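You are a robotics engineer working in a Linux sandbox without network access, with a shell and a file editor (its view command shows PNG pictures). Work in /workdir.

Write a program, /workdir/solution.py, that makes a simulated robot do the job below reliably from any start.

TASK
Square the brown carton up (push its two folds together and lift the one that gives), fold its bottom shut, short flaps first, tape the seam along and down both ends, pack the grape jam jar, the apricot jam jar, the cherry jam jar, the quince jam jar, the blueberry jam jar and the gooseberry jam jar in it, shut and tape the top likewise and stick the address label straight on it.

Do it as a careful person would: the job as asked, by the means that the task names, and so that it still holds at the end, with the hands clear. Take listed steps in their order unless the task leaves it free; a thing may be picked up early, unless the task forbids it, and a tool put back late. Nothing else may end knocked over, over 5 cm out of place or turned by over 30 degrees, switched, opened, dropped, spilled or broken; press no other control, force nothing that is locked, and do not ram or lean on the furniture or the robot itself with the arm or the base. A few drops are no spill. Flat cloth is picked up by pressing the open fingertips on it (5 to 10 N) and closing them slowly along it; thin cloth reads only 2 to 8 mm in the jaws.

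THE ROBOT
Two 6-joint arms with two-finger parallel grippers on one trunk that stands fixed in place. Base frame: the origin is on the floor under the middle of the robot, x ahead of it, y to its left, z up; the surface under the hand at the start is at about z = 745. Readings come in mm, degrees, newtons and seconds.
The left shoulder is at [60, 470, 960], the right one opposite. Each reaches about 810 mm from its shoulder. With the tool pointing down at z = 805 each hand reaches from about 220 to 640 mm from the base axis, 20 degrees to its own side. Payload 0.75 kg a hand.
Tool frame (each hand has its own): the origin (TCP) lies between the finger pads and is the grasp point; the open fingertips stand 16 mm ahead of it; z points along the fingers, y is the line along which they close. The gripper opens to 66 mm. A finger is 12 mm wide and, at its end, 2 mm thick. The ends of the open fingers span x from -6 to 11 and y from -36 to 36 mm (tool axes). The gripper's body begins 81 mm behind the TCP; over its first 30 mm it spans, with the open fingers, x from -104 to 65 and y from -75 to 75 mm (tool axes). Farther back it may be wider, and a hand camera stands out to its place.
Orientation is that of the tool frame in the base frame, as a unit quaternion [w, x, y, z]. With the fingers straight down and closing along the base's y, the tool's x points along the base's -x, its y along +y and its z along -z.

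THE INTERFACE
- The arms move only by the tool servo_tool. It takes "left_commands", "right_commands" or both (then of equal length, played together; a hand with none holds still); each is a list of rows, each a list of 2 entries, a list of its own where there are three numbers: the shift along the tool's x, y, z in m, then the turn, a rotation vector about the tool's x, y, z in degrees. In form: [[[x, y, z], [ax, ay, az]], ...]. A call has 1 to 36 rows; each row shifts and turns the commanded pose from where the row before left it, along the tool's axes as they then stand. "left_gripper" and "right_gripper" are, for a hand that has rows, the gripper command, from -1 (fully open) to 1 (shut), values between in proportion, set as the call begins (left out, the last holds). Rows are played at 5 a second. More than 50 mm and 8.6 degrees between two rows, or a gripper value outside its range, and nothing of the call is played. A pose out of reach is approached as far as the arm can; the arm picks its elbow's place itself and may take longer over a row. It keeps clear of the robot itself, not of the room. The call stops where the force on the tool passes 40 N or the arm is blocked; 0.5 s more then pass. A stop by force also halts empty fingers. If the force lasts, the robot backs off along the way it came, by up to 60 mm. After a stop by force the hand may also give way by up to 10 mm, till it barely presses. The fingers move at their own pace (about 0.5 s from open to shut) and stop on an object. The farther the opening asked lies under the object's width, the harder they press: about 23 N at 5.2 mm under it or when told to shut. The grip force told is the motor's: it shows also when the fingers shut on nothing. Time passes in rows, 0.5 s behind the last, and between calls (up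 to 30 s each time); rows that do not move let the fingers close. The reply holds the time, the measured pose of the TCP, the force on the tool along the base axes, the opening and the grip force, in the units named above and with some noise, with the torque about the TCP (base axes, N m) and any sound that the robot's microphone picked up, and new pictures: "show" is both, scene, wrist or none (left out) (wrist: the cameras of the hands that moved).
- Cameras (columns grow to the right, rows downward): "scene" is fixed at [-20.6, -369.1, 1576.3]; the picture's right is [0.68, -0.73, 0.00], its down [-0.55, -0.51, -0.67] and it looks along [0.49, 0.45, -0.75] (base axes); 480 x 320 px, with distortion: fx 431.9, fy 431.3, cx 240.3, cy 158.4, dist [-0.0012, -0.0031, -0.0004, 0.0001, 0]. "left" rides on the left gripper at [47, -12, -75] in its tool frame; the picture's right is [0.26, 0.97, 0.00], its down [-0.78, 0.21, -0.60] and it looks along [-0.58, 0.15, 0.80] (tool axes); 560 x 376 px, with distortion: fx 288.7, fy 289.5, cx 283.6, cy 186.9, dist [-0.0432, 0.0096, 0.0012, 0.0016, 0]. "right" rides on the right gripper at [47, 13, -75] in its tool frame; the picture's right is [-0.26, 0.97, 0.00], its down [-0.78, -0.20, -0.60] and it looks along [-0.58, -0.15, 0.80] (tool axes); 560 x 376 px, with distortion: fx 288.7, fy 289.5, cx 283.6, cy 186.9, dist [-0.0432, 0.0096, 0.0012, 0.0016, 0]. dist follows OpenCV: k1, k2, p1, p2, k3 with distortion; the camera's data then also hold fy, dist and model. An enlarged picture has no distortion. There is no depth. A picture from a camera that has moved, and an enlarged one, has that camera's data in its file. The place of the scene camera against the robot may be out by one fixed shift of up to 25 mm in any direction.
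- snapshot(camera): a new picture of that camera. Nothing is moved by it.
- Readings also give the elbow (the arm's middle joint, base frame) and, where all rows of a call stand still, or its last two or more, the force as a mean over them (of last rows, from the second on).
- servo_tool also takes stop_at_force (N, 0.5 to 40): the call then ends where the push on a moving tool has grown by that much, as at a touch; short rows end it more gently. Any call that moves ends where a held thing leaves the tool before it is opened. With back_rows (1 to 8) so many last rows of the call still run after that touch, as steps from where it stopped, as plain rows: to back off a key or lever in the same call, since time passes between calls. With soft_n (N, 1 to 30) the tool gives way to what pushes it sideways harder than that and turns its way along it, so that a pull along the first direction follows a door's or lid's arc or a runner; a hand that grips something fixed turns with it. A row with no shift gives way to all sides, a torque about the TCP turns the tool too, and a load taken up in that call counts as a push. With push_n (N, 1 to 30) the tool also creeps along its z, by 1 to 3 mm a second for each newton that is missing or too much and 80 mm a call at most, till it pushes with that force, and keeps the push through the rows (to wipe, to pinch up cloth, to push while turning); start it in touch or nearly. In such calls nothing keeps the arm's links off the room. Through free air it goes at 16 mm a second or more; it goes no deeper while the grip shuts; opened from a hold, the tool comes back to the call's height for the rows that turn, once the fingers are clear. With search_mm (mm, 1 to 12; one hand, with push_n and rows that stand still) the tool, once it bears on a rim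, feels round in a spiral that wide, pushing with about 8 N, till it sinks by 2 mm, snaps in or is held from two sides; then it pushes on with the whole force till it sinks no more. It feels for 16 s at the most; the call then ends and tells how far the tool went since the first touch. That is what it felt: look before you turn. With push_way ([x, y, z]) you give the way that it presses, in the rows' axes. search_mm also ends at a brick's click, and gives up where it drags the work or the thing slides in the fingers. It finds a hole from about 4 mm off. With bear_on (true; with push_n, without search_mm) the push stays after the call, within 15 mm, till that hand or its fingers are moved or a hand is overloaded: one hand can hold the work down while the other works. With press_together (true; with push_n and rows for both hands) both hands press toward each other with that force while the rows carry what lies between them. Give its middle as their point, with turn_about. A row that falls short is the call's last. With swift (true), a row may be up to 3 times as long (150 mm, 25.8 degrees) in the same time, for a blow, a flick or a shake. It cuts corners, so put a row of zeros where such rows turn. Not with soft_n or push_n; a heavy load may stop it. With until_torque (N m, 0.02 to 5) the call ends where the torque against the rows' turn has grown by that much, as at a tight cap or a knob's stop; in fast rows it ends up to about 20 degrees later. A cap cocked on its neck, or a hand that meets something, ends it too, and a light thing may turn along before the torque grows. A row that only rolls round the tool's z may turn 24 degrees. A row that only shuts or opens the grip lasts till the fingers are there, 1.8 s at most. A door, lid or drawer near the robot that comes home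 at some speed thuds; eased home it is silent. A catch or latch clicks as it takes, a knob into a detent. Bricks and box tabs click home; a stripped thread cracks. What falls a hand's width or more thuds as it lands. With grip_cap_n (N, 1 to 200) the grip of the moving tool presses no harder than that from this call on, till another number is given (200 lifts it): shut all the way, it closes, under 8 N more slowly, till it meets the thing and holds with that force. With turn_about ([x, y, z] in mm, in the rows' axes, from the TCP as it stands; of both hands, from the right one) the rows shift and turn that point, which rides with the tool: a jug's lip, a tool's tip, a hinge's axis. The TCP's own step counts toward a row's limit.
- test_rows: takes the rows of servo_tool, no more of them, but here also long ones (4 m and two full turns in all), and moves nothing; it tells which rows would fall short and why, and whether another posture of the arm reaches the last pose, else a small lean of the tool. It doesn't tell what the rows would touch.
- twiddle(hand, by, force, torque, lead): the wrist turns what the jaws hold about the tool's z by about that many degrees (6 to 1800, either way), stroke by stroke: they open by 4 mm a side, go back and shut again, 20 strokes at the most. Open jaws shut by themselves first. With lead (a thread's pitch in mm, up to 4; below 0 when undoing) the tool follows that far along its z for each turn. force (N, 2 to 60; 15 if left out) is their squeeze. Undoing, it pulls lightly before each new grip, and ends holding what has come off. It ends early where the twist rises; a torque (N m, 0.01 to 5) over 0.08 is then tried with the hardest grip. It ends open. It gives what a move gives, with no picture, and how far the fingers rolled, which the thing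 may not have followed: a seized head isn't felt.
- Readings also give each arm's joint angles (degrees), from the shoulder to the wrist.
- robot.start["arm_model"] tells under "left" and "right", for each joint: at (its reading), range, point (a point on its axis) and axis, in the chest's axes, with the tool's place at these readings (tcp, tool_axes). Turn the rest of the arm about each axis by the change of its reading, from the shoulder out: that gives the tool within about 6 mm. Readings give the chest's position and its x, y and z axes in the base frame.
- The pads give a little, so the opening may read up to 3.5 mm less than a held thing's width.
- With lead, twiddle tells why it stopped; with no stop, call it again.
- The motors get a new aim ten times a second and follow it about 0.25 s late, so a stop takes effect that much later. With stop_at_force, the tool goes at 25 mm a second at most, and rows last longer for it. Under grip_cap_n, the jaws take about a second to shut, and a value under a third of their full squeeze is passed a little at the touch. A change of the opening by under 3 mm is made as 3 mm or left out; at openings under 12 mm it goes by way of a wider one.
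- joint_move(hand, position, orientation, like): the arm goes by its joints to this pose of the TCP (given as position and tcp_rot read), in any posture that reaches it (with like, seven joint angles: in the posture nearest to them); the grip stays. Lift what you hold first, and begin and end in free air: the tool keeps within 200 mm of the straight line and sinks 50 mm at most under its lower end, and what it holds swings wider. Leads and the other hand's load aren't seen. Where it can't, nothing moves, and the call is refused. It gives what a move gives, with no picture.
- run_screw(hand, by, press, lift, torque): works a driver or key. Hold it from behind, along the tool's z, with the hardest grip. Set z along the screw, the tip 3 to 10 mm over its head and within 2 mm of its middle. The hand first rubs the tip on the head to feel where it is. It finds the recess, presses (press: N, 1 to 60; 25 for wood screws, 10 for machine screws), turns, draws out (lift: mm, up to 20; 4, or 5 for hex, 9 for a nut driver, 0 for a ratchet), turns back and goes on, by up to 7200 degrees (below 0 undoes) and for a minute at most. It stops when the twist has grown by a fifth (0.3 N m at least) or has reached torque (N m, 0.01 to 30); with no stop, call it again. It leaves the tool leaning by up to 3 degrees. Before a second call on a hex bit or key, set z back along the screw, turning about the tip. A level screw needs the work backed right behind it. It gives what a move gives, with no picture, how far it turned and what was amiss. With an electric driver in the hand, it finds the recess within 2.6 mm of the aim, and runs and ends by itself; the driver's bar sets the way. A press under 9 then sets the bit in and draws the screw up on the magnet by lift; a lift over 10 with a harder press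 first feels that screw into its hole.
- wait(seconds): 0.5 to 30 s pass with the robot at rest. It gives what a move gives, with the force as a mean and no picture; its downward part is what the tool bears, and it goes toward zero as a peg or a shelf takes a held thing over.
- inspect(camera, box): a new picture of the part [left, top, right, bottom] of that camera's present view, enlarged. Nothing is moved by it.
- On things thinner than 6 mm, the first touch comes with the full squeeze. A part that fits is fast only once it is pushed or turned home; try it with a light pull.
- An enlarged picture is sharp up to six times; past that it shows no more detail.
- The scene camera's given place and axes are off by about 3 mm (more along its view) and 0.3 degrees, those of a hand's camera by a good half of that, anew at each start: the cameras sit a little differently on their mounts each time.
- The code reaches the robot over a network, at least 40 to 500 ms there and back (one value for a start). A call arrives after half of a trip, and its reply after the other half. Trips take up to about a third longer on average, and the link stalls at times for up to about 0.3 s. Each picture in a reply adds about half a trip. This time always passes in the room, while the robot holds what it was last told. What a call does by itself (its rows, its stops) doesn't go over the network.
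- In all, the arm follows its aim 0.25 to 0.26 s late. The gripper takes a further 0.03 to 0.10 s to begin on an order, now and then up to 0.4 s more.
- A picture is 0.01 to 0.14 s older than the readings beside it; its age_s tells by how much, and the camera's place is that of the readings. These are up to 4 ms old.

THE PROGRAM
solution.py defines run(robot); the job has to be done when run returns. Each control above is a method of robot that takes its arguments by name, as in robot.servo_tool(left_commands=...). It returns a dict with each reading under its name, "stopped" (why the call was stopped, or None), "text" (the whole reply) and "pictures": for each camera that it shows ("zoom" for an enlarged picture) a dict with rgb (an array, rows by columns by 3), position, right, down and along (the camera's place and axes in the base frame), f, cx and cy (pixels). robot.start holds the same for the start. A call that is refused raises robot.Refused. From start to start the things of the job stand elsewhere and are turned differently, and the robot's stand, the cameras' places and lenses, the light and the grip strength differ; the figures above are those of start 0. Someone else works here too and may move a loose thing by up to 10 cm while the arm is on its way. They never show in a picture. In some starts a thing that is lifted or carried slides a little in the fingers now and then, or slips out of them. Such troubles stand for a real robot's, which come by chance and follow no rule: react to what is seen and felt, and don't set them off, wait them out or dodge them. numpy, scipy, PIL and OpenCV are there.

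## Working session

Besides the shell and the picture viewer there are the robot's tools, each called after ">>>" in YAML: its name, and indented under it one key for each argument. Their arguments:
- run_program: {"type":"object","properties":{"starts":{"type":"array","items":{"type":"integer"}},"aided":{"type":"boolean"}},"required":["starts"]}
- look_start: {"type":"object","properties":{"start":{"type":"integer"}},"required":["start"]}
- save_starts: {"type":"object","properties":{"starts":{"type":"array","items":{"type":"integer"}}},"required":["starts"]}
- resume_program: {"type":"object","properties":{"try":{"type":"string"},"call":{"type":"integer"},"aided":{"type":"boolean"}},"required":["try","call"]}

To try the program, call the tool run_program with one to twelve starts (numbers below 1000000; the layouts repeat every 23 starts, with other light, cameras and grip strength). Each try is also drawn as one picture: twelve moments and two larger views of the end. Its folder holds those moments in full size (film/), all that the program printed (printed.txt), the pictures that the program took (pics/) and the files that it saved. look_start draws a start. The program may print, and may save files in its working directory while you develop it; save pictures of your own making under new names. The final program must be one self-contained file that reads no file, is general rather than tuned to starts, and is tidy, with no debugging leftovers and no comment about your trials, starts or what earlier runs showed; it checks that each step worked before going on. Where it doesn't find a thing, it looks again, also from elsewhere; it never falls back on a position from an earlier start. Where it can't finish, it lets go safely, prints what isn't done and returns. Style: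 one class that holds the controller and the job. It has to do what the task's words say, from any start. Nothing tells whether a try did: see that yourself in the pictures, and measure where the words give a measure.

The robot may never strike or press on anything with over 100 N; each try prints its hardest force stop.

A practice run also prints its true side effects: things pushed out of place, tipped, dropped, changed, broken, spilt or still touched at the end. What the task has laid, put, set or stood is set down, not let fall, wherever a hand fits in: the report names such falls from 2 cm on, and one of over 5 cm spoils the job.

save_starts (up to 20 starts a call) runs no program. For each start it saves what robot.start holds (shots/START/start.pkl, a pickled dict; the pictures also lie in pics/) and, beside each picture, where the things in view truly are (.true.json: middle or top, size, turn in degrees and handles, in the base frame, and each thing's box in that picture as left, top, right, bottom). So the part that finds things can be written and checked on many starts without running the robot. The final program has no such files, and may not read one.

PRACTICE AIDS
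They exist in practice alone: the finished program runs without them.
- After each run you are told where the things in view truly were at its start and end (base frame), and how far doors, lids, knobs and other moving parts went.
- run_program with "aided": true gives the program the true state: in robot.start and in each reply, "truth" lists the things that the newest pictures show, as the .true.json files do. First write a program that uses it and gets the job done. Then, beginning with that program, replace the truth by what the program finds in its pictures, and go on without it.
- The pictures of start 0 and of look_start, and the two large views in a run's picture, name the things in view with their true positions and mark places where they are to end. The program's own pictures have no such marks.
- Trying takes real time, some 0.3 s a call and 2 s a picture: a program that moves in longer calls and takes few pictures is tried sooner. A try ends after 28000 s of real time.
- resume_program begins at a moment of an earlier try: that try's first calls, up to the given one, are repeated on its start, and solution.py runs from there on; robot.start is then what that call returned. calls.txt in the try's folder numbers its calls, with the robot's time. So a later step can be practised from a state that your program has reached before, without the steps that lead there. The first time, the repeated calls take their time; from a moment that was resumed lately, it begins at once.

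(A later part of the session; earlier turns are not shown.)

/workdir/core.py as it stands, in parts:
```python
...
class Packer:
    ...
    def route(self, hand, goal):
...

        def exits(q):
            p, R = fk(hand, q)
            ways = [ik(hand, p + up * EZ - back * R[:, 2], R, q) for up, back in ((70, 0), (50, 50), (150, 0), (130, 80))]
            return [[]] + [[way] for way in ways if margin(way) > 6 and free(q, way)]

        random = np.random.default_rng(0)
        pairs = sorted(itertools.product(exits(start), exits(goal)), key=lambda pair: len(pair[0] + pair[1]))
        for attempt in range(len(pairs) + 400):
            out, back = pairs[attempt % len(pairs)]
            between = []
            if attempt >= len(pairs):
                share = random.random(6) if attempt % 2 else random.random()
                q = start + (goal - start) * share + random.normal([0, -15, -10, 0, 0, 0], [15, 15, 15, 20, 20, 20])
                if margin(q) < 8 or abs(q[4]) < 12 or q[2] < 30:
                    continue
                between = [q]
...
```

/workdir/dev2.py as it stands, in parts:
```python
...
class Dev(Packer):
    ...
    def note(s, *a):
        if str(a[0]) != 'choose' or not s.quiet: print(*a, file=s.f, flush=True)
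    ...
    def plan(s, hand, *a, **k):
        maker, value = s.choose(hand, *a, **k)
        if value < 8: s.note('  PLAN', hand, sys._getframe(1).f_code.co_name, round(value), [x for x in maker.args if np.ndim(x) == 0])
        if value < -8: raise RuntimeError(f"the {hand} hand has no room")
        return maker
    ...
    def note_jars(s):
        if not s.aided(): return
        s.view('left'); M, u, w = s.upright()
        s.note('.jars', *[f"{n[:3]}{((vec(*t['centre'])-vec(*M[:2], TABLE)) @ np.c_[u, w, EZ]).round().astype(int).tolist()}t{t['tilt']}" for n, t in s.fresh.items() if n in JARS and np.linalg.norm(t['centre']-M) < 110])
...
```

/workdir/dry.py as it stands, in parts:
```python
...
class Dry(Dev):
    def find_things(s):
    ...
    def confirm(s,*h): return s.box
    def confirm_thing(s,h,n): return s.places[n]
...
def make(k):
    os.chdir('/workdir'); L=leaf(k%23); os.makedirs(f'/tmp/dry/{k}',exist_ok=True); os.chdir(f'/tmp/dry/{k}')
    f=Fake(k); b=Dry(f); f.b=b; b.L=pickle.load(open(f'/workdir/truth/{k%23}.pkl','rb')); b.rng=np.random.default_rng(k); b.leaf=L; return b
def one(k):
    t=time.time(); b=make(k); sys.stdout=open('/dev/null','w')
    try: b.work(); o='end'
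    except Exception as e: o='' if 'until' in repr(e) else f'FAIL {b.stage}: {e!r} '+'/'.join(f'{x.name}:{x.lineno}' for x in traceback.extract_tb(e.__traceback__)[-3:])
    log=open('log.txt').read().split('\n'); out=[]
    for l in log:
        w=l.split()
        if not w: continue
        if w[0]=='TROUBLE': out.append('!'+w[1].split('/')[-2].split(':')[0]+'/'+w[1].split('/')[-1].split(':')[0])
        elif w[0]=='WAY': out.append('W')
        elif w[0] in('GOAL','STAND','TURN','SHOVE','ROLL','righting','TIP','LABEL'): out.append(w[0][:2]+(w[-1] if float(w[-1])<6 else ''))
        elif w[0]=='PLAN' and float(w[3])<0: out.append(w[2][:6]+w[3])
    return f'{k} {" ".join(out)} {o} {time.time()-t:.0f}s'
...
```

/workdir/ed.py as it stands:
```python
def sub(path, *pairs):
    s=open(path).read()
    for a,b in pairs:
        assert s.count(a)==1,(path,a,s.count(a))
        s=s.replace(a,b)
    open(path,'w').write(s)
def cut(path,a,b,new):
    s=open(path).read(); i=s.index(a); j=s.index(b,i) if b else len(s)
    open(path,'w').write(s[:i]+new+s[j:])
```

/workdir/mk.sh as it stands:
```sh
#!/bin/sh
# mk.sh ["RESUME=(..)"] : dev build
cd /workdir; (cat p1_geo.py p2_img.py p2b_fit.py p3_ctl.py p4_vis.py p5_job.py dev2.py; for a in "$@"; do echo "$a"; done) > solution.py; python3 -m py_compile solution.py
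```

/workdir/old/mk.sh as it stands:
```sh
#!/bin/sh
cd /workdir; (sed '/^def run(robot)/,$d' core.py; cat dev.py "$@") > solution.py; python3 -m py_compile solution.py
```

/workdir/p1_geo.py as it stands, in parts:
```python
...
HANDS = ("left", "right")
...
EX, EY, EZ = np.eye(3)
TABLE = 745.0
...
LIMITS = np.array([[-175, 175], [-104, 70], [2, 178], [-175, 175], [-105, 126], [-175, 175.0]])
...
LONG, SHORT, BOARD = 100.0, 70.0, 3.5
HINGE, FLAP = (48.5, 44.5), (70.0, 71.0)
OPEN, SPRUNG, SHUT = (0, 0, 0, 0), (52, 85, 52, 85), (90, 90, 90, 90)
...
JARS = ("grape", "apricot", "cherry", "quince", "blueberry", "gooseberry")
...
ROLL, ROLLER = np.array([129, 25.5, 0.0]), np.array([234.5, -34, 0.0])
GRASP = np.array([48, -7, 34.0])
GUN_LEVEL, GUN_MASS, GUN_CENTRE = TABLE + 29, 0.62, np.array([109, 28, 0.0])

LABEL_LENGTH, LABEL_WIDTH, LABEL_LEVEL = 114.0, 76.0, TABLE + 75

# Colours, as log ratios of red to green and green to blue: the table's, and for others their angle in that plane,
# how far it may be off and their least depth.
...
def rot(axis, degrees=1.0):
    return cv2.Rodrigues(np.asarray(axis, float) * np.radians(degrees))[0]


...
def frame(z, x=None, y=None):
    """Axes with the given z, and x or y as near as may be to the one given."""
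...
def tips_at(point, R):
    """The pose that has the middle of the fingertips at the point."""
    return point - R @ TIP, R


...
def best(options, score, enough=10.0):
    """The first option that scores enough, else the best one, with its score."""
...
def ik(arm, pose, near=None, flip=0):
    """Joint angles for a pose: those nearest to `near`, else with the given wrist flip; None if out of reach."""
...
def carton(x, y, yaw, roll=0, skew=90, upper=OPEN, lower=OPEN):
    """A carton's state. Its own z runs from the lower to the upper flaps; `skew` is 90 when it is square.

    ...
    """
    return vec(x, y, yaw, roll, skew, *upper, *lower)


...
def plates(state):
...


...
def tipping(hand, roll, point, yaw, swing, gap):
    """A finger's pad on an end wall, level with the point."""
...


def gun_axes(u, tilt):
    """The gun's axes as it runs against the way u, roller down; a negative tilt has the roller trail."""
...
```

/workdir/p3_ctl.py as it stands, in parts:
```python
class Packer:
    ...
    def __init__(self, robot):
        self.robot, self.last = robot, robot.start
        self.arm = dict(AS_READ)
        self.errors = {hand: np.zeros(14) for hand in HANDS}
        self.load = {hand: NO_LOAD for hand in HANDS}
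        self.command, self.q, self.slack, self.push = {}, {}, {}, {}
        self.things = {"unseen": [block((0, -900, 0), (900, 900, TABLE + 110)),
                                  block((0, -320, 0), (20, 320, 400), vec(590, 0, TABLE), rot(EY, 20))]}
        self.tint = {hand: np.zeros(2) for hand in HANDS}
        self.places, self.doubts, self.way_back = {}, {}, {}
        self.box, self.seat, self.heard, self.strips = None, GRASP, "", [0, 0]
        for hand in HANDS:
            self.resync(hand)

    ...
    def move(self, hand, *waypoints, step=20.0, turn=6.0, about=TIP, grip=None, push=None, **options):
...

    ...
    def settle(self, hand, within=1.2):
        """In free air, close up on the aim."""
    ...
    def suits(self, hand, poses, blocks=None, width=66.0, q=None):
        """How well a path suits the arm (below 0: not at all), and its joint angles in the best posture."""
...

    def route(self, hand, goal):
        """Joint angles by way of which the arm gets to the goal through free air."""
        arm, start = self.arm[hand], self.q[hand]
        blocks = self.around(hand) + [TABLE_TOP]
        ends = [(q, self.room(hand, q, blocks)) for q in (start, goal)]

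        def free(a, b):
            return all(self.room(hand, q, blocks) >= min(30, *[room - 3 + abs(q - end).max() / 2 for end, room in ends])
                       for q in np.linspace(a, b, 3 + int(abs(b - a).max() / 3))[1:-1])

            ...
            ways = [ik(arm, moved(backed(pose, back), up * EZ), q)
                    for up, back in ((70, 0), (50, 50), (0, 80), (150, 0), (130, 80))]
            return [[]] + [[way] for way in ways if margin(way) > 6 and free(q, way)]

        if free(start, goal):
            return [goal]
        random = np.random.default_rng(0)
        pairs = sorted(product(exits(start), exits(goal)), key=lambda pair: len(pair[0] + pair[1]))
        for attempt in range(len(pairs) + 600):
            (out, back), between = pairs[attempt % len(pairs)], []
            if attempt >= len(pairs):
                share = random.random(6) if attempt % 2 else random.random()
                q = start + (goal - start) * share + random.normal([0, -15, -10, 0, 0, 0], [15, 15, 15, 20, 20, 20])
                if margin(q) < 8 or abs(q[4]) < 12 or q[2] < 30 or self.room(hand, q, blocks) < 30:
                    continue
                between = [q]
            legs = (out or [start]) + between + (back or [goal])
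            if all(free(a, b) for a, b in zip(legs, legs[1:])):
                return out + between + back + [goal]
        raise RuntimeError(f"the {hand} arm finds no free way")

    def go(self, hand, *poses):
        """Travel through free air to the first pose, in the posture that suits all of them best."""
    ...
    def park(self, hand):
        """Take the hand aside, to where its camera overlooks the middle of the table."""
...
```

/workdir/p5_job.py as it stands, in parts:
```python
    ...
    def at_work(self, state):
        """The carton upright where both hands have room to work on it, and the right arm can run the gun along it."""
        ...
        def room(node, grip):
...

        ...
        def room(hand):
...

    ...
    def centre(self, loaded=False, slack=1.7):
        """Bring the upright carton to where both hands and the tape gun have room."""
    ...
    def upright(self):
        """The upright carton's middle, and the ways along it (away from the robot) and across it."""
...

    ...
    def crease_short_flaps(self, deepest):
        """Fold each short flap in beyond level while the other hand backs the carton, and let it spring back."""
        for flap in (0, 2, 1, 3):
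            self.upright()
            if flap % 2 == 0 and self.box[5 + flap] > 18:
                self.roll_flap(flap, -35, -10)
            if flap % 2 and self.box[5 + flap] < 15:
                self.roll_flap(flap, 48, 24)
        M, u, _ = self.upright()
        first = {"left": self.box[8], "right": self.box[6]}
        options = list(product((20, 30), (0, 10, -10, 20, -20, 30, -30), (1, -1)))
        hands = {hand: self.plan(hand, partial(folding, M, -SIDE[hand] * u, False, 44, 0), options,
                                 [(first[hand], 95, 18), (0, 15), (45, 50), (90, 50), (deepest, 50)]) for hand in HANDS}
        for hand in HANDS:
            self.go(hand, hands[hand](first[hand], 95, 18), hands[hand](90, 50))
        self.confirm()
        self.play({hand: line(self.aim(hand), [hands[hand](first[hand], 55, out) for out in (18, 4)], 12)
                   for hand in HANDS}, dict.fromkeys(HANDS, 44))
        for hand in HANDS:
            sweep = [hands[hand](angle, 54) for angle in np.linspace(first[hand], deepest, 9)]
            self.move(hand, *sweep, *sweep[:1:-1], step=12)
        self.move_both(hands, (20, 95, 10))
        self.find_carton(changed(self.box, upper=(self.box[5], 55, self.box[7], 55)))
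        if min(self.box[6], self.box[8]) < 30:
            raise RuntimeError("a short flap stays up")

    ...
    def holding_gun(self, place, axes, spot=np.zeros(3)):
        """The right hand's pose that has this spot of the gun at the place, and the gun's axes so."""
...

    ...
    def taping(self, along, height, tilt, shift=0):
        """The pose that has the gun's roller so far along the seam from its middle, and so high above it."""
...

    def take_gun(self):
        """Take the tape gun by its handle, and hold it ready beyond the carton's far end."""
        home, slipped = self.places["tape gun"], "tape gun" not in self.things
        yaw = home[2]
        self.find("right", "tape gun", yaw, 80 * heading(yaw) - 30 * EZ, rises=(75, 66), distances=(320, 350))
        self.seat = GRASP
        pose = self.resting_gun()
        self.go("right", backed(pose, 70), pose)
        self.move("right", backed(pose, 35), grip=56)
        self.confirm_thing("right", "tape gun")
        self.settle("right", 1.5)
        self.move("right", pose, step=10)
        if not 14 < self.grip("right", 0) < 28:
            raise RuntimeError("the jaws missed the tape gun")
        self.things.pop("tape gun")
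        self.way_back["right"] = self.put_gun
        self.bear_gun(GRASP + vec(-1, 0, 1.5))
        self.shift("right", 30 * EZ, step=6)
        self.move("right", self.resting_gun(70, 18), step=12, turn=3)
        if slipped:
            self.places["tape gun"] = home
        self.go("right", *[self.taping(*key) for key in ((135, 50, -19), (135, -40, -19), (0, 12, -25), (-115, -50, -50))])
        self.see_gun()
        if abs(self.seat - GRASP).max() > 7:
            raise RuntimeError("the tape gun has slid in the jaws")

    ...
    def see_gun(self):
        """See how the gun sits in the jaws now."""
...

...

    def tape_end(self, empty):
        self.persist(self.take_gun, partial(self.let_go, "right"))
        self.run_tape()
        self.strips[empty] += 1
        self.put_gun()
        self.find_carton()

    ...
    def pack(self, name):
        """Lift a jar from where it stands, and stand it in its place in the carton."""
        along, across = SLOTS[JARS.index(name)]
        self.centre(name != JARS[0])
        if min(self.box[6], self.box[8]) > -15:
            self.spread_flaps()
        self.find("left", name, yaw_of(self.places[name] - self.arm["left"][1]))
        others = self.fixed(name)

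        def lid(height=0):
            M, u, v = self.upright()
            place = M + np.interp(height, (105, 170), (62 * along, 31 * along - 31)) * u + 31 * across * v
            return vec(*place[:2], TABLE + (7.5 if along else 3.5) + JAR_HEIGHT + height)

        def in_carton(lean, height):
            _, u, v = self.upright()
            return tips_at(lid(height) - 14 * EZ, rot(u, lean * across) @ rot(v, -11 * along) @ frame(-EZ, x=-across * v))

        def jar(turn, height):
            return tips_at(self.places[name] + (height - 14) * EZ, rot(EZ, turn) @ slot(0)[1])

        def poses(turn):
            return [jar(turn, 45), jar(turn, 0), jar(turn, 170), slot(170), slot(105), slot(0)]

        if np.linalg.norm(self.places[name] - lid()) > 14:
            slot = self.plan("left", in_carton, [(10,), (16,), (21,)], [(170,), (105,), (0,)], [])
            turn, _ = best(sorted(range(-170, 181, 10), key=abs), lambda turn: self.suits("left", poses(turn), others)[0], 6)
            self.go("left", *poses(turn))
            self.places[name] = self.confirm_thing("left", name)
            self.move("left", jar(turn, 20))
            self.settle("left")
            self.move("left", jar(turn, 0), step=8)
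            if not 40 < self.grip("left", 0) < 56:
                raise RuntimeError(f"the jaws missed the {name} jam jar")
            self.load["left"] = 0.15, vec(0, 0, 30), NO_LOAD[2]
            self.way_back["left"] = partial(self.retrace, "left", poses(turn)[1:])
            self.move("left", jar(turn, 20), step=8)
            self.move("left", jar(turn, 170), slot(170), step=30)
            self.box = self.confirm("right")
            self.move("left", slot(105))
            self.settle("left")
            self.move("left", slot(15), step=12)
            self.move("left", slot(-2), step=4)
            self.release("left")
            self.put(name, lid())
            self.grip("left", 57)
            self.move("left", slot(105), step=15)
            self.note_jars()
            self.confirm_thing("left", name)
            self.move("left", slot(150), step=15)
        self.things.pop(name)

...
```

```bash
cd /workdir && cat > t20.py <<'E'
from dry import *
b=make(0); b.find_things()
b.seat=GRASP
KEYS=[(135,50,-19),(135,-40,-19),(116,-40,-19),(109,16,-19),(50,12,-19),(-40,12,-25),(-95,12,-40),(-108,12,-45),(-126,-4,-51),(-116,-14,-55),(-116,-40,-55),(-115,-42,-48),(-114,-42,-36),(-136,-10,-36),(-140,30,-30),(-100,55,-28),(0,55,-25)]
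def tp(along,height,tilt,d=0,r=0):
    M,u,_=b.upright()
    return b.holding_gun(M+along*u+(HINGE[0]+BOARD/2+height)*EZ, rot(u,r)@gun_axes(rot(EZ,d)@u,tilt),ROLLER)
for x,y in ((335,10),(335,-20),(320,10),(350,10),(335,30)):
  for yaw in (-44,-41,-38,-35,-32,-29,-26):
    b.box=carton(x,y,yaw,upper=SHUT); o=[]
    for k in KEYS:
        qs=[ik(b.arm['right'],tp(*k),flip=f) for f in (0,1)]
        if qs[0] is None: o.append('  X'); continue
        q=max(qs,key=margin); m=np.minimum(q-LIMITS[:,0],LIMITS[:,1]-q)
        o.append('%d:%d'%(m.argmin()+1,m.min()) if m.min()<8 else 'e%d'%q[2] if q[2]<32 else 'w%d'%abs(q[4]) if abs(q[4])<12 else '.')
    print(x,y,yaw,' '.join(o))
E
python3 t20.py; for r in 118_start0 117_start9 117_start26 116_start9 115_start3; do echo "# $r"; grep -E '^==|BOX|TURN|SHOVE' runs/$r/log.txt | sed -n '/== 2/,/== 3/p;/== 10/,/== 11/p' | cut -c1-100 | head -24; done
```

```text
335 10 -44 . . . . . . .   X   X   X   X e23 . e26   X . .
335 10 -41 . . . . . . . .   X   X e26 . . . . . .
335 10 -38 . . . . . . . . . . . . . . . . .
335 10 -35 . . . . . . . . . . . . . . . . .
335 10 -32 6:7 . . . . . . . . . . . . . . . .
335 10 -29 . . 4:6 6:6 . . . . . . . . . . . . .
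335 10 -26 . . . . . . . . . . . . . . . . .
335 -20 -44 . . . . . . . . e30 . . . . . . . .
335 -20 -41 . . . . . . . . . . . . . . . . .
335 -20 -38 . . . . . . . . . . . . . . . . .
335 -20 -35 4:5 . . . . . . . . . . . . . . . .
335 -20 -32 . . . 4:7 . . . . . . . . . . . . .
335 -20 -29 . . . . . . . . . . . . . . . . .
335 -20 -26 . . . . . . . . . . . . . . . . .
320 10 -44 . . . . . . .   X   X   X   X e19 . e24   X . .
320 10 -41 . . . . . . . .   X   X 2:7 . . . . . .
320 10 -38 . . . . . . . . . . . . . . . . .
320 10 -35 . . . . . . . . . . . . . . . . .
320 10 -32 4:5 . . . . . . . . . . . . . . . .
320 10 -29 . 6:7 . 4:7 . . . . . . . . . . . . .
320 10 -26 . . . . . . . . . . . . . . . . .
350 10 -44 . . . . . . .   X   X   X   X e25 . e27 e18 . .
350 10 -41 . . . . . . . .   X e19 e28 . . . . . .
350 10 -38 . . . . . . . . . . . . . . . . .
350 10 -35 4:6 . . . . . . . . . . . . . . . .
350 10 -32 . 6:5 . . . . . . . . . . . . . . .
350 10 -29 . . . . . . . . . . . . . . . . .
350 10 -26 . . . . . . . . . . . . . . . . .
335 30 -44 . . . . . .   X   X   X   X   X   X .   X   X e17 .
335 30 -41 . . . . . . .   X   X   X   X   X . e20   X . .
335 30 -38 . . . . . . . .   X   X e23 . . . . . .
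335 30 -35 . . . . . . . . . . . . . . . . .
335 30 -32 4:5 . . . . . . . . . . . . . . . .
335 30 -29 . . . 4:6 . . . . . . . . . . . . .
335 30 -26 . . . . . . . . . . . . . . . . .
# 118_start0
== 2 shutting and taping its bottom
  BOX 335 8 y144.3 r0 k89.8 [-1 -2 1 2|1 -1 1 2] 0.87/391 err 2 -4 -1 0 2 0 -1 2 1
  BOX 332 2 y-32.6 r0 k87.7 [0 25 -1 -2|2 2 1 -1] 0.81/407 err 2 -4 -1 0 2 2 4 0 -1
  BOX 333 6 y-29.5 r0 k85.7 [3 25 -2 22|2 3 0 0] 0.80/421 err 1 -4 -0 0 1 5 4 -0 1
  BOX 323 10 y-31.0 r0 k88.9 [2 56 -6 52|3 3 0 0] 0.79/411 err 1 -4 -0 0 2 4 1 -5 -1
  BOX 325 5 y-33.2 r0 k92.8 [90 90 90 90|3 3 0 0] 0.83/184 err 2 -3 -0 -0 1 -0 0 -0 0
  BOX 323 10 y-32.9 r0 k92.9 [73 86 55 87|1 3 3 2] 0.69/476 err 0 -1 -1 -0 1 -17 -4 -36 -3
  BOX 332 6 y-32.3 r0 k92.8 [90 90 90 90|1 3 3 2] 0.82/182 err 2 -3 -0 -0 1 -0 0 -0 0
  BOX 328 11 y-32.2 r0 k92.9 [74 86 55 87|0 3 3 2] 0.68/467 err 0 -1 -1 0 1 -16 -4 -35 -3
  BOX 332 9 y-31.9 r0 k92.6 [90 90 90 90|0 3 3 2] 0.82/181 err 3 -4 -0 0 1 -0 0 -0 0
  BOX 328 13 y-31.7 r0 k92.9 [74 86 55 87|0 3 3 2] 0.66/471 err -0 -0 -0 0 1 -16 -4 -35 -3
  BOX 329 13 y-31.8 r0 k94.0 [-23 85 56 83|0 3 3 1] 0.68/508 err 1 -1 -0 0 2 -113 -5 -35 -7
  BOX 329 12 y-31.7 r0 k93.7 [74 86 75 84|-0 3 3 1] 0.73/479 err 1 -1 -0 0 2 -17 -4 -15 -6
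== 3 turning it over
== 10 shutting and taping its top
  BOX 331 9 y-36.4 r0 k88.3 [4 -25 -9 -27|90 89 90 90] 0.83/464 err 0 -4 -1 -0 -0 2 0 -1 -2
  BOX 332 9 y-36.2 r0 k88.9 [4 22 -8 -27|90 89 90 90] 0.80/460 err 1 -4 -1 -0 1 3 4 -0 -2
  BOX 331 9 y-35.7 r0 k88.9 [4 22 -9 18|90 89 90 90] 0.81/462 err 0 -3 -0 -0 1 3 4 -0 2
  BOX 330 9 y-35.9 r0 k88.7 [4 48 -13 50|90 89 90 90] 0.78/445 err -0 -3 -1 -0 0 3 0 -4 2
  BOX 332 8 y-35.8 r0 k90.1 [90 90 90 90|90 89 90 90] 0.85/163 err 1 -4 -0 -0 1 -0 0 -0 0
  BOX 330 9 y-35.8 r0 k89.3 [52 90 52 89|90 89 90 90] 0.75/450 err 0 -3 -0 0 1 0 2 -0 1
  BOX 332 8 y-36.0 r0 k90.1 [90 90 90 90|90 89 90 90] 0.85/163 err 2 -4 -1 -0 2 -0 0 -0 0
  BOX 331 9 y-36.0 r0 k90.3 [90 90 90 90|90 89 90 90] 0.69/377 err 0 -3 -1 -0 2 -0 0 -0 0
== 11 sticking the label on
# 117_start9
== 2 shutting and taping its bottom
  BOX 330 18 y-36.5 r0 k90.3 [1 1 -5 -3|2 3 1 -2] 0.84/391 err -2 -3 -0 0 1 1 1 0 -2
  BOX 328 11 y-33.3 r0 k87.7 [-0 25 -5 -2|2 3 1 -2] 0.82/414 err -2 -2 -0 -0 1 1 3 1 -1
  BOX 330 13 y-31.6 r0 k86.4 [0 24 -5 23|1 3 1 -1] 0.83/439 err -2 -2 -0 -0 1 2 2 1 1
  BOX 323 17 y-33.5 r0 k88.2 [-1 54 -6 53|2 3 2 -1] 0.81/425 err -3 -2 -0 0 1 1 -0 -1 -0
  BOX 328 10 y-35.0 r0 k92.7 [90 90 90 90|2 3 2 -1] 0.73/197 err -2 -2 0 -0 0 -0 0 -0 0
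  BOX 327 11 y-35.3 r0 k93.1 [90 90 90 90|2 3 2 -1] 0.74/409 err -2 -3 -0 -0 0 -0 0 -0 0
  BOX 329 11 y-35.0 r0 k93.3 [90 90 90 90|2 3 2 -1] 0.75/200 err -2 -3 0 0 1 -0 0 -0 0
  BOX 328 13 y-34.9 r0 k92.8 [90 90 90 90|2 3 2 -1] 0.74/409 err -3 -3 -0 -0 0 -0 0 -0 0
  BOX 330 12 y-34.3 r0 k93.1 [90 90 90 90|2 3 2 -1] 0.76/199 err -2 -3 0 0 1 -0 0 -0 0
  BOX 328 15 y-34.5 r0 k92.9 [90 90 90 90|2 3 2 -1] 0.75/409 err -2 -2 -0 0 0 -0 0 -0 0
== 3 turning it over
# 117_start26
== 2 shutting and taping its bottom
  BOX 340 5 y144.8 r0 k89.0 [1 -3 -0 1|1 -1 4 1] 0.87/375 err 3 -2 -0 -0 1 -0 -2 2 1
  BOX 342 2 y-34.6 r0 k88.7 [-1 24 2 -2|5 1 1 -1] 0.84/406 err 3 -1 -0 0 1 1 2 1 -1
  BOX 345 2 y-33.2 r0 k88.1 [-1 24 2 23|4 1 1 -0] 0.85/432 err 2 -0 -0 0 1 1 1 1 1
  BOX 337 9 y-34.1 r0 k88.3 [-1 56 -0 54|5 1 1 -0] 0.86/407 err 2 -0 -0 -0 1 1 -1 1 -1
  BOX 340 3 y-34.8 r0 k93.4 [90 90 90 90|5 1 1 -0] 0.79/192 err 4 1 1 -0 1 -0 0 -0 0
  BOX 337 6 y-35.7 r0 k92.7 [72 85 108 88|6 1 3 1] 0.78/518 err 1 0 -0 -0 0 -18 -5 18 -2
  BOX 341 3 y-34.5 r0 k93.4 [90 90 90 90|6 1 3 1] 0.82/192 err 3 -0 1 0 1 -0 0 -0 0
  BOX 340 7 y-34.5 r0 k93.4 [90 90 90 90|6 1 3 1] 0.83/415 err 1 1 0 0 1 -0 0 -0 0
  BOX 348 1 y-34.1 r0 k92.9 [90 90 90 90|6 1 3 1] 0.85/199 err 2 -1 1 0 0 -0 0 -0 0
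  BOX 347 6 y-34.3 r0 k93.5 [90 90 90 90|6 1 3 1] 0.85/424 err 1 -0 0 -0 1 -0 0 -0 0
== 3 turning it over
# 116_start9
== 2 shutting and taping its bottom
  BOX 326 1 y-36.7 r0 k90.1 [2 2 -3 -4|2 4 1 -2] 0.81/388 err -1 -4 -0 0 1 2 1 -0 -3
TURN left [335.   10.  -35.5] [35, 2, 0, 0, 0, 1] 39
  BOX 327 1 y-36.1 r0 k90.0 [2 2 -3 -4|2 4 1 -2] 0.81/386 err -1 -4 -0 -0 1 2 1 -0 -3
TURN left [335.   10.  -35.5] [35, 2, 0, 0, 0, 1] 38
  BOX 327 0 y-36.1 r0 k89.4 [2 1 -4 -3|3 5 0 -2] 0.83/392 err -2 -4 -0 -0 1 2 1 -1 -2
TURN left [335.   10.  -35.5] [35, 2, 0, 0, 0, 1] 37
  BOX 325 0 y-35.5 r0 k89.4 [2 2 -3 -4|3 5 0 -2] 0.83/383 err -2 -4 -0 -0 1 2 1 -0 -2
  BOX 322 -6 y-31.4 r0 k86.1 [1 24 -2 -3|3 4 1 -1] 0.80/391 err -2 -4 -0 -0 1 2 3 0 -2
  BOX 323 -3 y-30.9 r0 k85.6 [1 24 -1 23|2 5 1 -1] 0.82/420 err -2 -3 -1 0 0 2 2 1 1
  BOX 314 3 y-32.6 r0 k88.1 [-1 55 -3 53|1 4 2 -1] 0.79/410 err -2 -2 -0 -0 1 1 0 -0 -0
  BOX 316 -5 y-34.2 r0 k92.9 [87 88 90 91|2 4 2 -1] 0.72/180 err -2 -2 0 -0 0 -3 -2 -0 1
  BOX 316 -2 y-34.0 r0 k92.4 [87 89 84 89|2 4 3 -0] 0.74/390 err -2 -2 -0 -0 -0 -3 -1 -6 -1
# 115_start3
== 2 standing it up
  BOX 388 -47 y-16.8 r90 k38.6 [1 -1 2 0|0 0 0 -1]  guess same
  BOX 396 31 y73.5 r-0 k51.1 [1 -1 -1 0|0 0 0 -1]  guess 365 30 y74.2 r0 k38.6 [0 -1 2 0|0 0 0 -1]
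== 3 squaring it
== 10 packing the grape jam jar
  BOX 328 3 y-35.1 r-0 k89.2 [1 -25 -8 -26|90 90 90 90]  guess same
== 11 packing the apricot jam jar
```

```bash
cd /workdir && cat > t21.py <<'E'
from dry import *
import sys
for k in range(23):
    b=make(k); b.find_things(); b.seat=GRASP
    w=b.at_work(carton(335,10,-35,lower=SHUT))
    print(k,'work',w[:3],'board',b.places['board'].round(),'label',b.places['label'].round(),'gun',b.places['tape gun'].round(),'jars',' '.join('%d,%d'%tuple(b.places[n][:2]) for n in JARS))
E
python3 t21.py 2>&1 | cut -c1-220
```

```text
0 work [335.   10.  -35.5] board [412. 316. -77.] label [ 489. -284.   -1.] gun [ 286. -465.  -11.] jars 436,411 348,391 455,326 368,305 475,240 387,220
1 work [335.   10.  -35.5] board [477. 422. 218.] label [ 442. -210.   -6.] gun [ 317. -453.    6.] jars 574,441 518,512 505,387 449,457 436,332 380,402
2 work [335.   10.  -35.5] board [489. 351.  21.] label [ 407. -250.   11.] gun [ 307. -485.   -8.] jars 389,361 422,277 471,393 504,309 553,425 586,341
3 work [335.   10.  -35.5] board [326. 312. 182.] label [ 490. -321.  -13.] gun [ 320. -548.    3.] jars 415,269 413,359 327,267 325,357 239,265 237,355
4 work [335.   10.  -35.5] board [444. 381. 208.] label [ 441. -177.    3.] gun [ 266. -426.   -7.] jars 542,382 501,462 465,341 423,421 387,300 345,380
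5 work [340.  -20.  -38.5] board [341. 223.  19.] label [ 409. -292.  -32.] gun [ 251. -512.   -1.] jars 243,237 271,152 326,265 355,180 409,293 438,208
6 work [335.   10.  -35.5] board [437. 441. 149.] label [ 469. -170.   -1.] gun [ 310. -334.    0.] jars 490,357 536,434 414,402 460,479 339,447 385,524
7 work [335.   10.  -35.5] board [522. 391. -10.] label [ 519. -187.  -33.] gun [ 325. -427.    4.] jars 443,450 427,362 530,434 514,346 616,419 600,330
8 work [335.   10.  -35.5] board [465. 424.  96.] label [ 416. -212.    9.] gun [ 281. -417.  -20.] jars 429,331 518,340 419,418 509,428 410,506 499,515
9 work [335.   10.  -35.5] board [451. 394. -35.] label [ 455. -230.    9.] gun [ 267. -476.   16.] jars 403,480 352,406 476,430 424,356 548,379 496,306
10 work [335.   10.  -35.5] board [441. 295.  -5.] label [ 451. -179.  -13.] gun [ 253. -396.   -5.] jars 357,347 348,257 444,339 436,249 532,330 523,241
11 work [335.   10.  -35.5] board [425. 361. 118.] label [ 474. -198.  -17.] gun [ 306. -456.    7.] jars 426,262 506,304 385,340 465,382 345,418 424,460
12 work [335.   10.  -35.5] board [481. 354. 244.] label [ 486. -258.    9.] gun [ 309. -481.   11.] jars 558,414 477,453 520,335 439,374 482,256 401,295
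13 work [335.   10.  -35.5] board [487. 215. -33.] label [ 540. -363.   -7.] gun [ 307. -561.   -6.] jars 437,300 388,224 511,252 462,176 585,204 536,129
14 work [335.   10.  -35.5] board [473. 234. 225.] label [ 454. -360.   -5.] gun [ 300. -548.  -17.] jars 567,264 504,328 504,202 441,266 442,140 378,205
15 work [335.   10.  -35.5] board [402. 253.  63.] label [ 422. -375.   16.] gun [ 264. -548.   -3.] jars 321,196 401,155 361,274 441,233 401,352 481,311
16 work [335.   10.  -35.5] board [371. 380. 198.] label [ 449. -247.   22.] gun [ 308. -428.  -11.] jars 469,363 441,449 385,336 357,422 301,309 273,394
17 work [335.   10.  -35.5] board [560. 335. 177.] label [ 571. -231.   -6.] gun [ 403. -410.   -8.] jars 646,286 650,376 558,290 562,380 470,294 474,384
18 work [335.   10.  -35.5] board [380. 408. 212.] label [ 441. -211.  -16.] gun [ 256. -455.    7.] jars 477,415 429,491 402,368 355,445 328,322 280,398
19 work [335.   10.  -35.5] board [499. 373. 206.] label [ 483. -232.    0.] gun [ 336. -399.    0.] jars 597,371 557,451 518,332 478,412 439,293 399,373
20 work [335.   10.  -35.5] board [447. 301. 179.] label [ 476. -303.   -2.] gun [ 336. -487.    5.] jars 533,254 534,344 445,255 446,345 357,256 358,346
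21 work [330.    0.  -36.5] board [469. 194.   1.] label [ 469. -261.   -6.] gun [ 314. -476.  -10.] jars 381,237 382,147 469,238 470,149 557,240 558,150
22 work [335.   10.  -35.5] board [430. 271. 252.] label [ 521. -328.   13.] gun [ 312. -514.  -17.] jars 499,340 413,368 472,257 386,285 444,173 359,201
```

```bash
cd /workdir && cp p*.py dev2.py bak/ && cat > e1.py <<'E'
from ed import *
sub('p1_geo.py',
('''GUN_LEVEL, GUN_MASS, GUN_CENTRE = TABLE + 29, 0.62, np.array([109, 28, 0.0])
''','''GUN_LEVEL, GUN_MASS, GUN_CENTRE = TABLE + 29, 0.62, np.array([109, 28, 0.0])
# The outline of the roller's way round the carton: along the seam, above it, and the gun's tilt.
TAPE_WAY = ((135, 50, -19), (135, -40, -19), (110, -40, -19), (109, 16, -19), (-40, 12, -25), (-108, 12, -45),
            (-126, -4, -51), (-116, -14, -55), (-116, -40, -55), (-114, -42, -36), (-140, 30, -30), (0, 55, -25))
'''))
sub('p3_ctl.py',
('self.box, self.seat, self.heard, self.strips = None, GRASP, "", [0, 0]','self.box, self.seat, self.swerve, self.heard, self.strips = None, GRASP, 0, "", [0, 0]'))
sub('p5_job.py',
('''        M, u, _ = self.upright()
        return self.holding_gun(M + along * u + (HINGE[0] + BOARD / 2 + height) * EZ + shift, gun_axes(u, tilt), ROLLER)
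''','''        M, u, _ = self.upright()
        place = M + along * u + (HINGE[0] + BOARD / 2 + height) * EZ + shift
        return self.holding_gun(place, gun_axes(rot(EZ, self.swerve) @ u, tilt), ROLLER)

    def plan_taping(self):
        """Turn the gun a little off the seam's line, if the arm can't take it round the carton otherwise."""
        def score(swerve):
            self.swerve = swerve
            return self.suits("right", [self.taping(*key) for key in TAPE_WAY], [])[0]

        swerve, value = best((0, 1.5, -1.5, 3, -3, 4.5, -4.5, 6, -6), score, 2)
        self.swerve = swerve or 0
        self.note("SWERVE", swerve, round(value))
        return value > -8
'''),
('''        self.go("right", *[self.taping(*key) for key in ((135, 50, -19), (135, -40, -19), (0, 12, -25), (-115, -50, -50))])
        self.see_gun()
''','''        self.go("right", *[self.taping(*key) for key in TAPE_WAY])
        self.see_gun()
'''),
('''    def tape_end(self, empty):
        self.persist''','''    def tape_end(self, empty):
        self.seat = GRASP
        if not self.plan_taping():
            raise RuntimeError("the carton stands out of the tape gun's reach")
        self.persist'''),
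('''        self.centre(name != JARS[0])
        if min(self.box[6], self.box[8]) > -15:
''','''        self.centre(name != JARS[0])
        if min(self.box[6], self.box[8]) > -15:
'''),
('''            place = M + np.interp(height, (105, 170), (62 * along, 31 * along - 31)) * u + 31 * across * v
''','''            place = M + np.interp(height, (80, 170), (62 * along, 31 * along - 31)) * u + 31 * across * v
'''),
('''        def in_carton(lean, height):
            _, u, v = self.upright()
            return tips_at(lid(height) - 14 * EZ, rot(u, lean * across) @ rot(v, -11 * along) @ frame(-EZ, x=-across * v))

        def jar(turn, height):
            return tips_at(self.places[name] + (height - 14) * EZ, rot(EZ, turn) @ slot(0)[1])

        def poses(turn):
            return [jar(turn, 45), jar(turn, 0), jar(turn, 170), slot(170), slot(105), slot(0)]

        if np.linalg.norm(self.places[name] - lid()) > 14:
            slot = self.plan("left", in_carton, [(10,), (16,), (21,)], [(170,), (105,), (0,)], [])
            turn, _ = best(sorted(range(-170, 181, 10), key=abs), lambda turn: self.suits("left", poses(turn), others)[0], 6)
            self.go("left", *poses(turn))
            self.places[name] = self.confirm_thing("left", name)
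            self.move("left", jar(turn, 20))
            self.settle("left")
            self.move("left", jar(turn, 0), step=8)
''','''        def in_carton(pitch, lean, height):
            _, u, v = self.upright()
            return tips_at(lid(height) - 14 * EZ, rot(u, lean * across) @ rot(v, -pitch) @ frame(-EZ, x=-across * v))

        def at_jar(pitch, lean, turn, height):
            inward = (self.arm["left"][1] - self.places[name]) * (1, 1, 0)
            inward *= np.interp(height, (80, 170), (0, max(0, 1 - 520 / np.linalg.norm(inward))))
            return tips_at(self.places[name] + inward + (height - 14) * EZ, rot(EZ, turn) @ in_carton(pitch, lean, 0)[1])

        def poses(*option):
            return [*[at_jar(*option, height) for height in (45, 0, 80, 170)],
                    *[in_carton(*option[:2], height) for height in (170, 80, 0)]]

        if np.linalg.norm(self.places[name] - lid()) > 14:
            options = product((11 * along, 11 * along + 5), (10, 16, 21), sorted(range(-170, 181, 10), key=abs))
            option, value = best(options, lambda option: self.suits("left", poses(*option), others)[0], 5)
            self.note("PACK", option, round(value))
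            if value < -8:
                raise RuntimeError(f"the left hand has no room to pack the {name} jam jar")
            jar, slot = partial(at_jar, *option), partial(in_carton, *option[:2])
            self.go("left", *poses(*option))
            self.places[name] = self.confirm_thing("left", name)
            self.move("left", jar(20))
            self.settle("left")
            self.move("left", jar(0), step=8)
'''),
('''partial(self.retrace, "left", poses(turn)[1:])
            self.move("left", jar(turn, 20), step=8)
            self.move("left", jar(turn, 170), slot(170), step=30)
            self.box = self.confirm("right")
            self.move("left", slot(105))
''','''partial(self.retrace, "left", poses(*option)[1:])
            self.move("left", jar(20), step=8)
            self.move("left", jar(80), jar(170), slot(170), step=30)
            self.box = self.confirm("right")
            self.move("left", slot(80))
'''),
('''            self.move("left", slot(105), step=15)
            self.note_jars()
''','''            self.move("left", slot(80), slot(105), step=15)
            self.note_jars()
'''))
sub('dry.py',("'TIP','LABEL'): out","'TIP','LABEL','PACK','SWERVE'): out"),("out.append(w[0][:2]+(w[-1] if float(w[-1])<6 else ''))","out.append('' if w[0] in('PACK','SWERVE') and float(w[-1])>=2 else w[0][:2]+(w[-1] if float(w[-1])<6 else ''))"))
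E
python3 e1.py && ./mk.sh MAXTROUBLE=3 && time python3 dry.py 17 8 67 5 28 51 44 21 13 7
```

```text
17 GO W ST TU TU RO1 RO1  ri TI ri       RO5 RO1  LA end 16s
8 GO W ST TU RO1 RO1  SH4 ri TI ri TU TU       RO1 RO1  LA end 18s
67 GO W W ST TU RO1 RO1  !take_gun/go !take_gun/go !take_gun/go FAIL shutting and taping its bottom: KeyError('enough') tape_end:1955/persist:2210/note_trouble:2354 21s
5 GO-1 W ST TU RO5 RO1  ri TI ri TU TU       RO5 RO1  LA4 end 50s
28 GO0 ST TU TU TU RO1 RO1  ri TI ri       RO5 RO1  LA2 end 67s
51 GO-1 ST TU TU TU TU TU RO1 RO1  ri TI ri TU  SH !go/route      RO5 RO-2  LA-1 end 129s
44 GO W W ST TU TU RO1 RO1  ri ri ri ri TI ri       RO5 RO1  LA end 31s
21 GO5 W W ST TU TU TU RO1 RO1  ri ri ri ri TI ri TU       RO5 RO1  LA end 31s
13 GO W ST TU RO1 RO1  ri TI ri       RO1 RO1  LA end 14s
7 GO W ST TU TU TU TU RO1 RO1  SH4 ri TI ri TU       RO1 RO1  LA end 15s
real	3m17.668s
user	6m21.216s
sys	0m0.354s
```

```bash
cd /workdir && grep -vE '^\.|MARK' /tmp/dry/67/log.txt | tail -12 | cut -c1-150; echo; grep -vE '^\.|MARK' /tmp/dry/51/log.txt | grep -B8 -A6 TROUBLE | cut -c1-150; grep -h 'ROLL' /tmp/dry/17/log.txt; cat > t22.py <<'E'
from dry import *
b=make(0); b.find_things(); b.seat=GRASP
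for x,y in ((335,10),(340,-20),(322,20)):
  o=[]
  for yaw in range(-48,-21,2):
    b.box=carton(x,y,yaw,upper=SHUT); b.swerve=0
    o.append('%d:%d'%(yaw,b.suits("right",[b.taping(*k) for k in TAPE_WAY],[])[0]))
  print(x,y,*o)
E
python3 t22.py
```

```text
  BOX 321 15 y-36.1 r0 k90.0 [0 0 0 0|0 0 0 0]
ROLL ('right', 0, -10, 1) 1
  BOX 321 17 y-36.9 r0 k90.0 [0 24 0 0|0 0 0 0]
ROLL ('left', 0, -20, -1) 1
  BOX 322 18 y-37.8 r0 k90.0 [0 24 0 24|0 0 0 0]
  BOX 321 18 y-39.6 r0 k90.0 [0 55 0 55|0 0 0 0]
LONG [-0. -0.  0.] 3
  BOX 322 17 y-39.8 r0 k90.0 [90 90 90 90|0 0 0 0]
SWERVE 3 4
TROUBLE take_gun:1834/go:1153 the right hand can't reach its place call 135
TROUBLE take_gun:1834/go:1153 the right hand can't reach its place call 151
TROUBLE take_gun:1834/go:1153 the right hand can't reach its place call 167

  BOX 348 -6 y-41.5 r0 k90.0 [0 0 0 0|90 90 90 90]
== 4 packing the grape jam jar
TURN left [350. -15. -38.] [35, 2, 0, 0, 0, 1] 42
  BOX 347 -13 y-36.1 r0 k90.0 [0 0 0 0|90 90 90 90]
  BOX 348 -16 y-34.1 r0 k90.0 [0 -27 0 -27|90 90 90 90]
PACK (11, 10, -20) 5
== 5 packing the apricot jam jar
SHOVE [ 2.3  1.   0.  -3.9] (1, 0) 10
TROUBLE find_carton:34/park:1171/go:1154/route:1147 the left arm finds no free way call 259
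  BOX 349 -14 y-37.0 r0 k90.0 [0 -27 0 -27|90 90 90 90]
PACK (-11, 10, 0) 19
== 6 packing the cherry jam jar
PACK (11, 10, 0) 6
== 7 packing the quince jam jar
PACK (-11, 10, 0) 19
ROLL ('right', 0, -10, 1) 1
ROLL ('right', 0, 10, -1) 1
ROLL ('right', 0, 0, 1) 5
ROLL ('left', 0, -20, -1) 1
335 10 -48:-999 -46:-999 -44:-999 -42:-999 -40:-13 -38:15 -36:10 -34:2 -32:-5 -30:-14 -28:-115 -26:-116 -24:-117 -22:-119
340 -20 -48:-999 -46:-999 -44:5 -42:21 -40:17 -38:10 -36:1 -34:-7 -32:-16 -30:-122 -28:-122 -26:-123 -24:-125 -22:-127
322 20 -48:-999 -46:-999 -44:-999 -42:-999 -40:-999 -38:-13 -36:15 -34:9 -32:1 -30:-6 -28:-15 -26:-114 -24:-115 -22:-117
```

```bash
cd /workdir && cat > e2.py <<'E'
from ed import *
sub('p1_geo.py',
('''(-108, 12, -45),
            (-126, -4, -51), (-116, -14, -55), (-116, -40, -55), (-114, -42, -36), (-140, 30, -30), (0, 55, -25))''',
'''(-108, 12, -45),
            (-131, -4, -51), (-127, -14, -55), (-121, -40, -55), (-114, -42, -36), (-145, 30, -30), (0, 55, -25))'''))
sub('p5_job.py',
('''        self.note("SWERVE", swerve, round(value))
        return value > -8
''','''        self.note("SWERVE", swerve, round(value))
        if value < -8:
            raise RuntimeError("the carton stands out of the tape gun's reach")
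'''),
('''        if not self.plan_taping():
            raise RuntimeError("the carton stands out of the tape gun's reach")
''','''        self.plan_taping()
'''),
('''        self.go("right", *[self.taping(*key) for key in TAPE_WAY])
        self.see_gun()
        if abs(self.seat - GRASP).max() > 7:
            raise RuntimeError("the tape gun has slid in the jaws")
''','''        self.plan_taping()
        self.go("right", *[self.taping(*key) for key in TAPE_WAY])
        self.see_gun()
        if abs(self.seat - GRASP).max() > 7:
            raise RuntimeError("the tape gun has slid in the jaws")
        self.plan_taping()
'''),
('best((0, 1.5, -1.5, 3, -3, 4.5, -4.5, 6, -6), score, 2)','best(sorted(range(-7, 8), key=abs), score, 0)'))
E
python3 e2.py && ./mk.sh MAXTROUBLE=3 && cat > t23.py <<'E'
from dry import *
b=make(5); b.find_things()
b.things.pop('grape')
for up in ((0,-27,0,-27),OPEN,SPRUNG):
  b.box=carton(348,-16,-34,upper=up,lower=SHUT)
  for h in HANDS: b.park(h)
  M=b.upright()[0]+10*EZ
  for h in HANDS:
    o=[]
    for dz,gap in ((0,0),(0,8),(40,35),(20,45),(40,55),(60,55)):
      for roll in (1,-1):
        val,q=b.suits(h,[tipping(h,roll,M+dz*EZ,-34,0,gap)])
        o.append('%d/%d'%(val,b.room(h,q[0],plates(b.box))) if q is not None else 'X')
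      o.append('|')
    print(up,h,*o)
E
python3 t23.py; python3 t22.py
```

```text
(0, -27, 0, -27) left 15/-1 15/-1 | 9/3 9/3 | 22/28 22/28 | 2/15 2/15 | 12/16 12/16 | 28/25 28/25 |
(0, -27, 0, -27) right 23/-1 20/-1 | 22/3 19/3 | 22/28 18/28 | 18/15 14/15 | 17/16 12/16 | 18/25 11/25 |
(0, 0, 0, 0) left 15/0 15/0 | 9/4 9/4 | 22/4 22/4 | 2/0 2/0 | 12/-1 12/-1 | 28/-1 28/-1 |
(0, 0, 0, 0) right 23/0 20/0 | 22/4 19/4 | 22/4 18/4 | 18/0 14/0 | 17/-1 12/-1 | 18/-1 11/-1 |
(52, 85, 52, 85) left 15/0 15/0 | 9/0 9/0 | 22/6 22/6 | 2/3 2/3 | 12/8 12/8 | 28/15 28/15 |
(52, 85, 52, 85) right 23/0 20/0 | 22/0 19/0 | 22/6 18/6 | 18/3 14/3 | 17/8 12/8 | 18/15 11/15 |
335 10 -48:-999 -46:-999 -44:-999 -42:-999 -40:-999 -38:6 -36:10 -34:2 -32:-5 -30:-14 -28:-115 -26:-116 -24:-117 -22:-119
340 -20 -48:-999 -46:-999 -44:-8 -42:18 -40:17 -38:10 -36:1 -34:-7 -32:-16 -30:-122 -28:-122 -26:-123 -24:-125 -22:-127
322 20 -48:-999 -46:-999 -44:-999 -42:-999 -40:-999 -38:-999 -36:7 -34:9 -32:1 -30:-6 -28:-15 -26:-114 -24:-115 -22:-116
```

```bash
cd /workdir && cat > e3.py <<'E'
from ed import *
sub('p3_ctl.py',
('''    def route(self, hand, goal):
        """Joint angles by way of which the arm gets to the goal through free air."""''',
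'''    def route(self, hand, goal, wide=30):
        """Joint angles by way of which the arm gets to the goal through free air, if it can with so wide a berth."""'''),
('>= min(30, *[room','>= min(wide, *[room'),
('range(len(pairs) + 600)','range(len(pairs) + 400)'),
('self.room(hand, q, blocks) < 30:','self.room(hand, q, blocks) < wide:'),
('''                return out + between + back + [goal]
''','''                return out + between + back + [goal]
        if wide > 6:
            return self.route(hand, goal, wide - 12)
'''))
E
python3 e3.py && ./mk.sh MAXTROUBLE=3; grep -l SHOVE runs/*/log.txt | tail; for f in $(grep -l SHOVE runs/*/log.txt | tail -4); do echo $f; grep -E 'SHOVE|BOX' $f | grep -B1 -A1 SHOVE | cut -c1-120; done; python3 dry.py 67 51 90 113
```

```text
runs/118_start0/log.txt
runs/118_start29/log.txt
runs/118_start0/log.txt
  BOX 329 12 y-31.7 r0 k93.7 [74 86 75 84|-0 3 3 1] 0.73/479 err 1 -1 -0 0 2 -17 -4 -15 -6
SHOVE [ 6.1 -2.5  0.  -3.8] (1, -20) 40
  BOX 331 15 y-34.8 r0 k93.2 [74 86 75 84|-0 3 3 1] 0.65/491 err 0 -3 -0 -0 2 -17 -4 -15 -6
runs/118_start29/log.txt
  BOX 364 113 y141.4 r0 k89.1 [34 6 -0 -0|0 5 0 0] 0.42/845 err -21 51 -1 -0 51 34 6 1 1
SHOVE [ -29.4 -102.5    0.     3.1] (1, -20) 3
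  BOX 368 89 y-32.3 r0 k82.7 [0 0 29 15|2 -0 0 4] 0.44/884 err -20 38 -0 0 41 2 -5 31 14
--
  BOX 376 110 y-36.9 r0 k91.4 [-0 -6 32 4|1 -0 0 4] 0.41/856 err -26 52 -1 0 54 1 -9 33 3
SHOVE [ -41.2 -100.5    0.     1.4] (1, -40) 36
  BOX 427 60 y-59.1 r0 k41.5 [0 7 -2 1|3 1 -0 -1] 0.85/706 err 2 -6 -1 -0 -0 2 4 -1 -0
67 GO W W ST TU RO1 RO1  SW1 SW1 SH ri ri ri ri TI ri  SH-3      RO5 RO1 SW1   LA end 29s
51 GO-1 ST TU TU TU TU TU RO1 RO1 SW1   ri TI ri TU  SH      RO5 RO-2 SW0 SW1 SW1 LA-1 end 108s
90 GO W W ST TU TU RO1 RO1    ri TI ri TU       RO5 RO1    LA end 26s
113 GO W W W ST TU TU TU RO1 RO1  SW1 SW1 ri ri ri ri TI ri       RO5 RO2    LA end 27s
```

```bash
cd /workdir && ./mk.sh MAXTROUBLE=7
```

```text
(no output)
```

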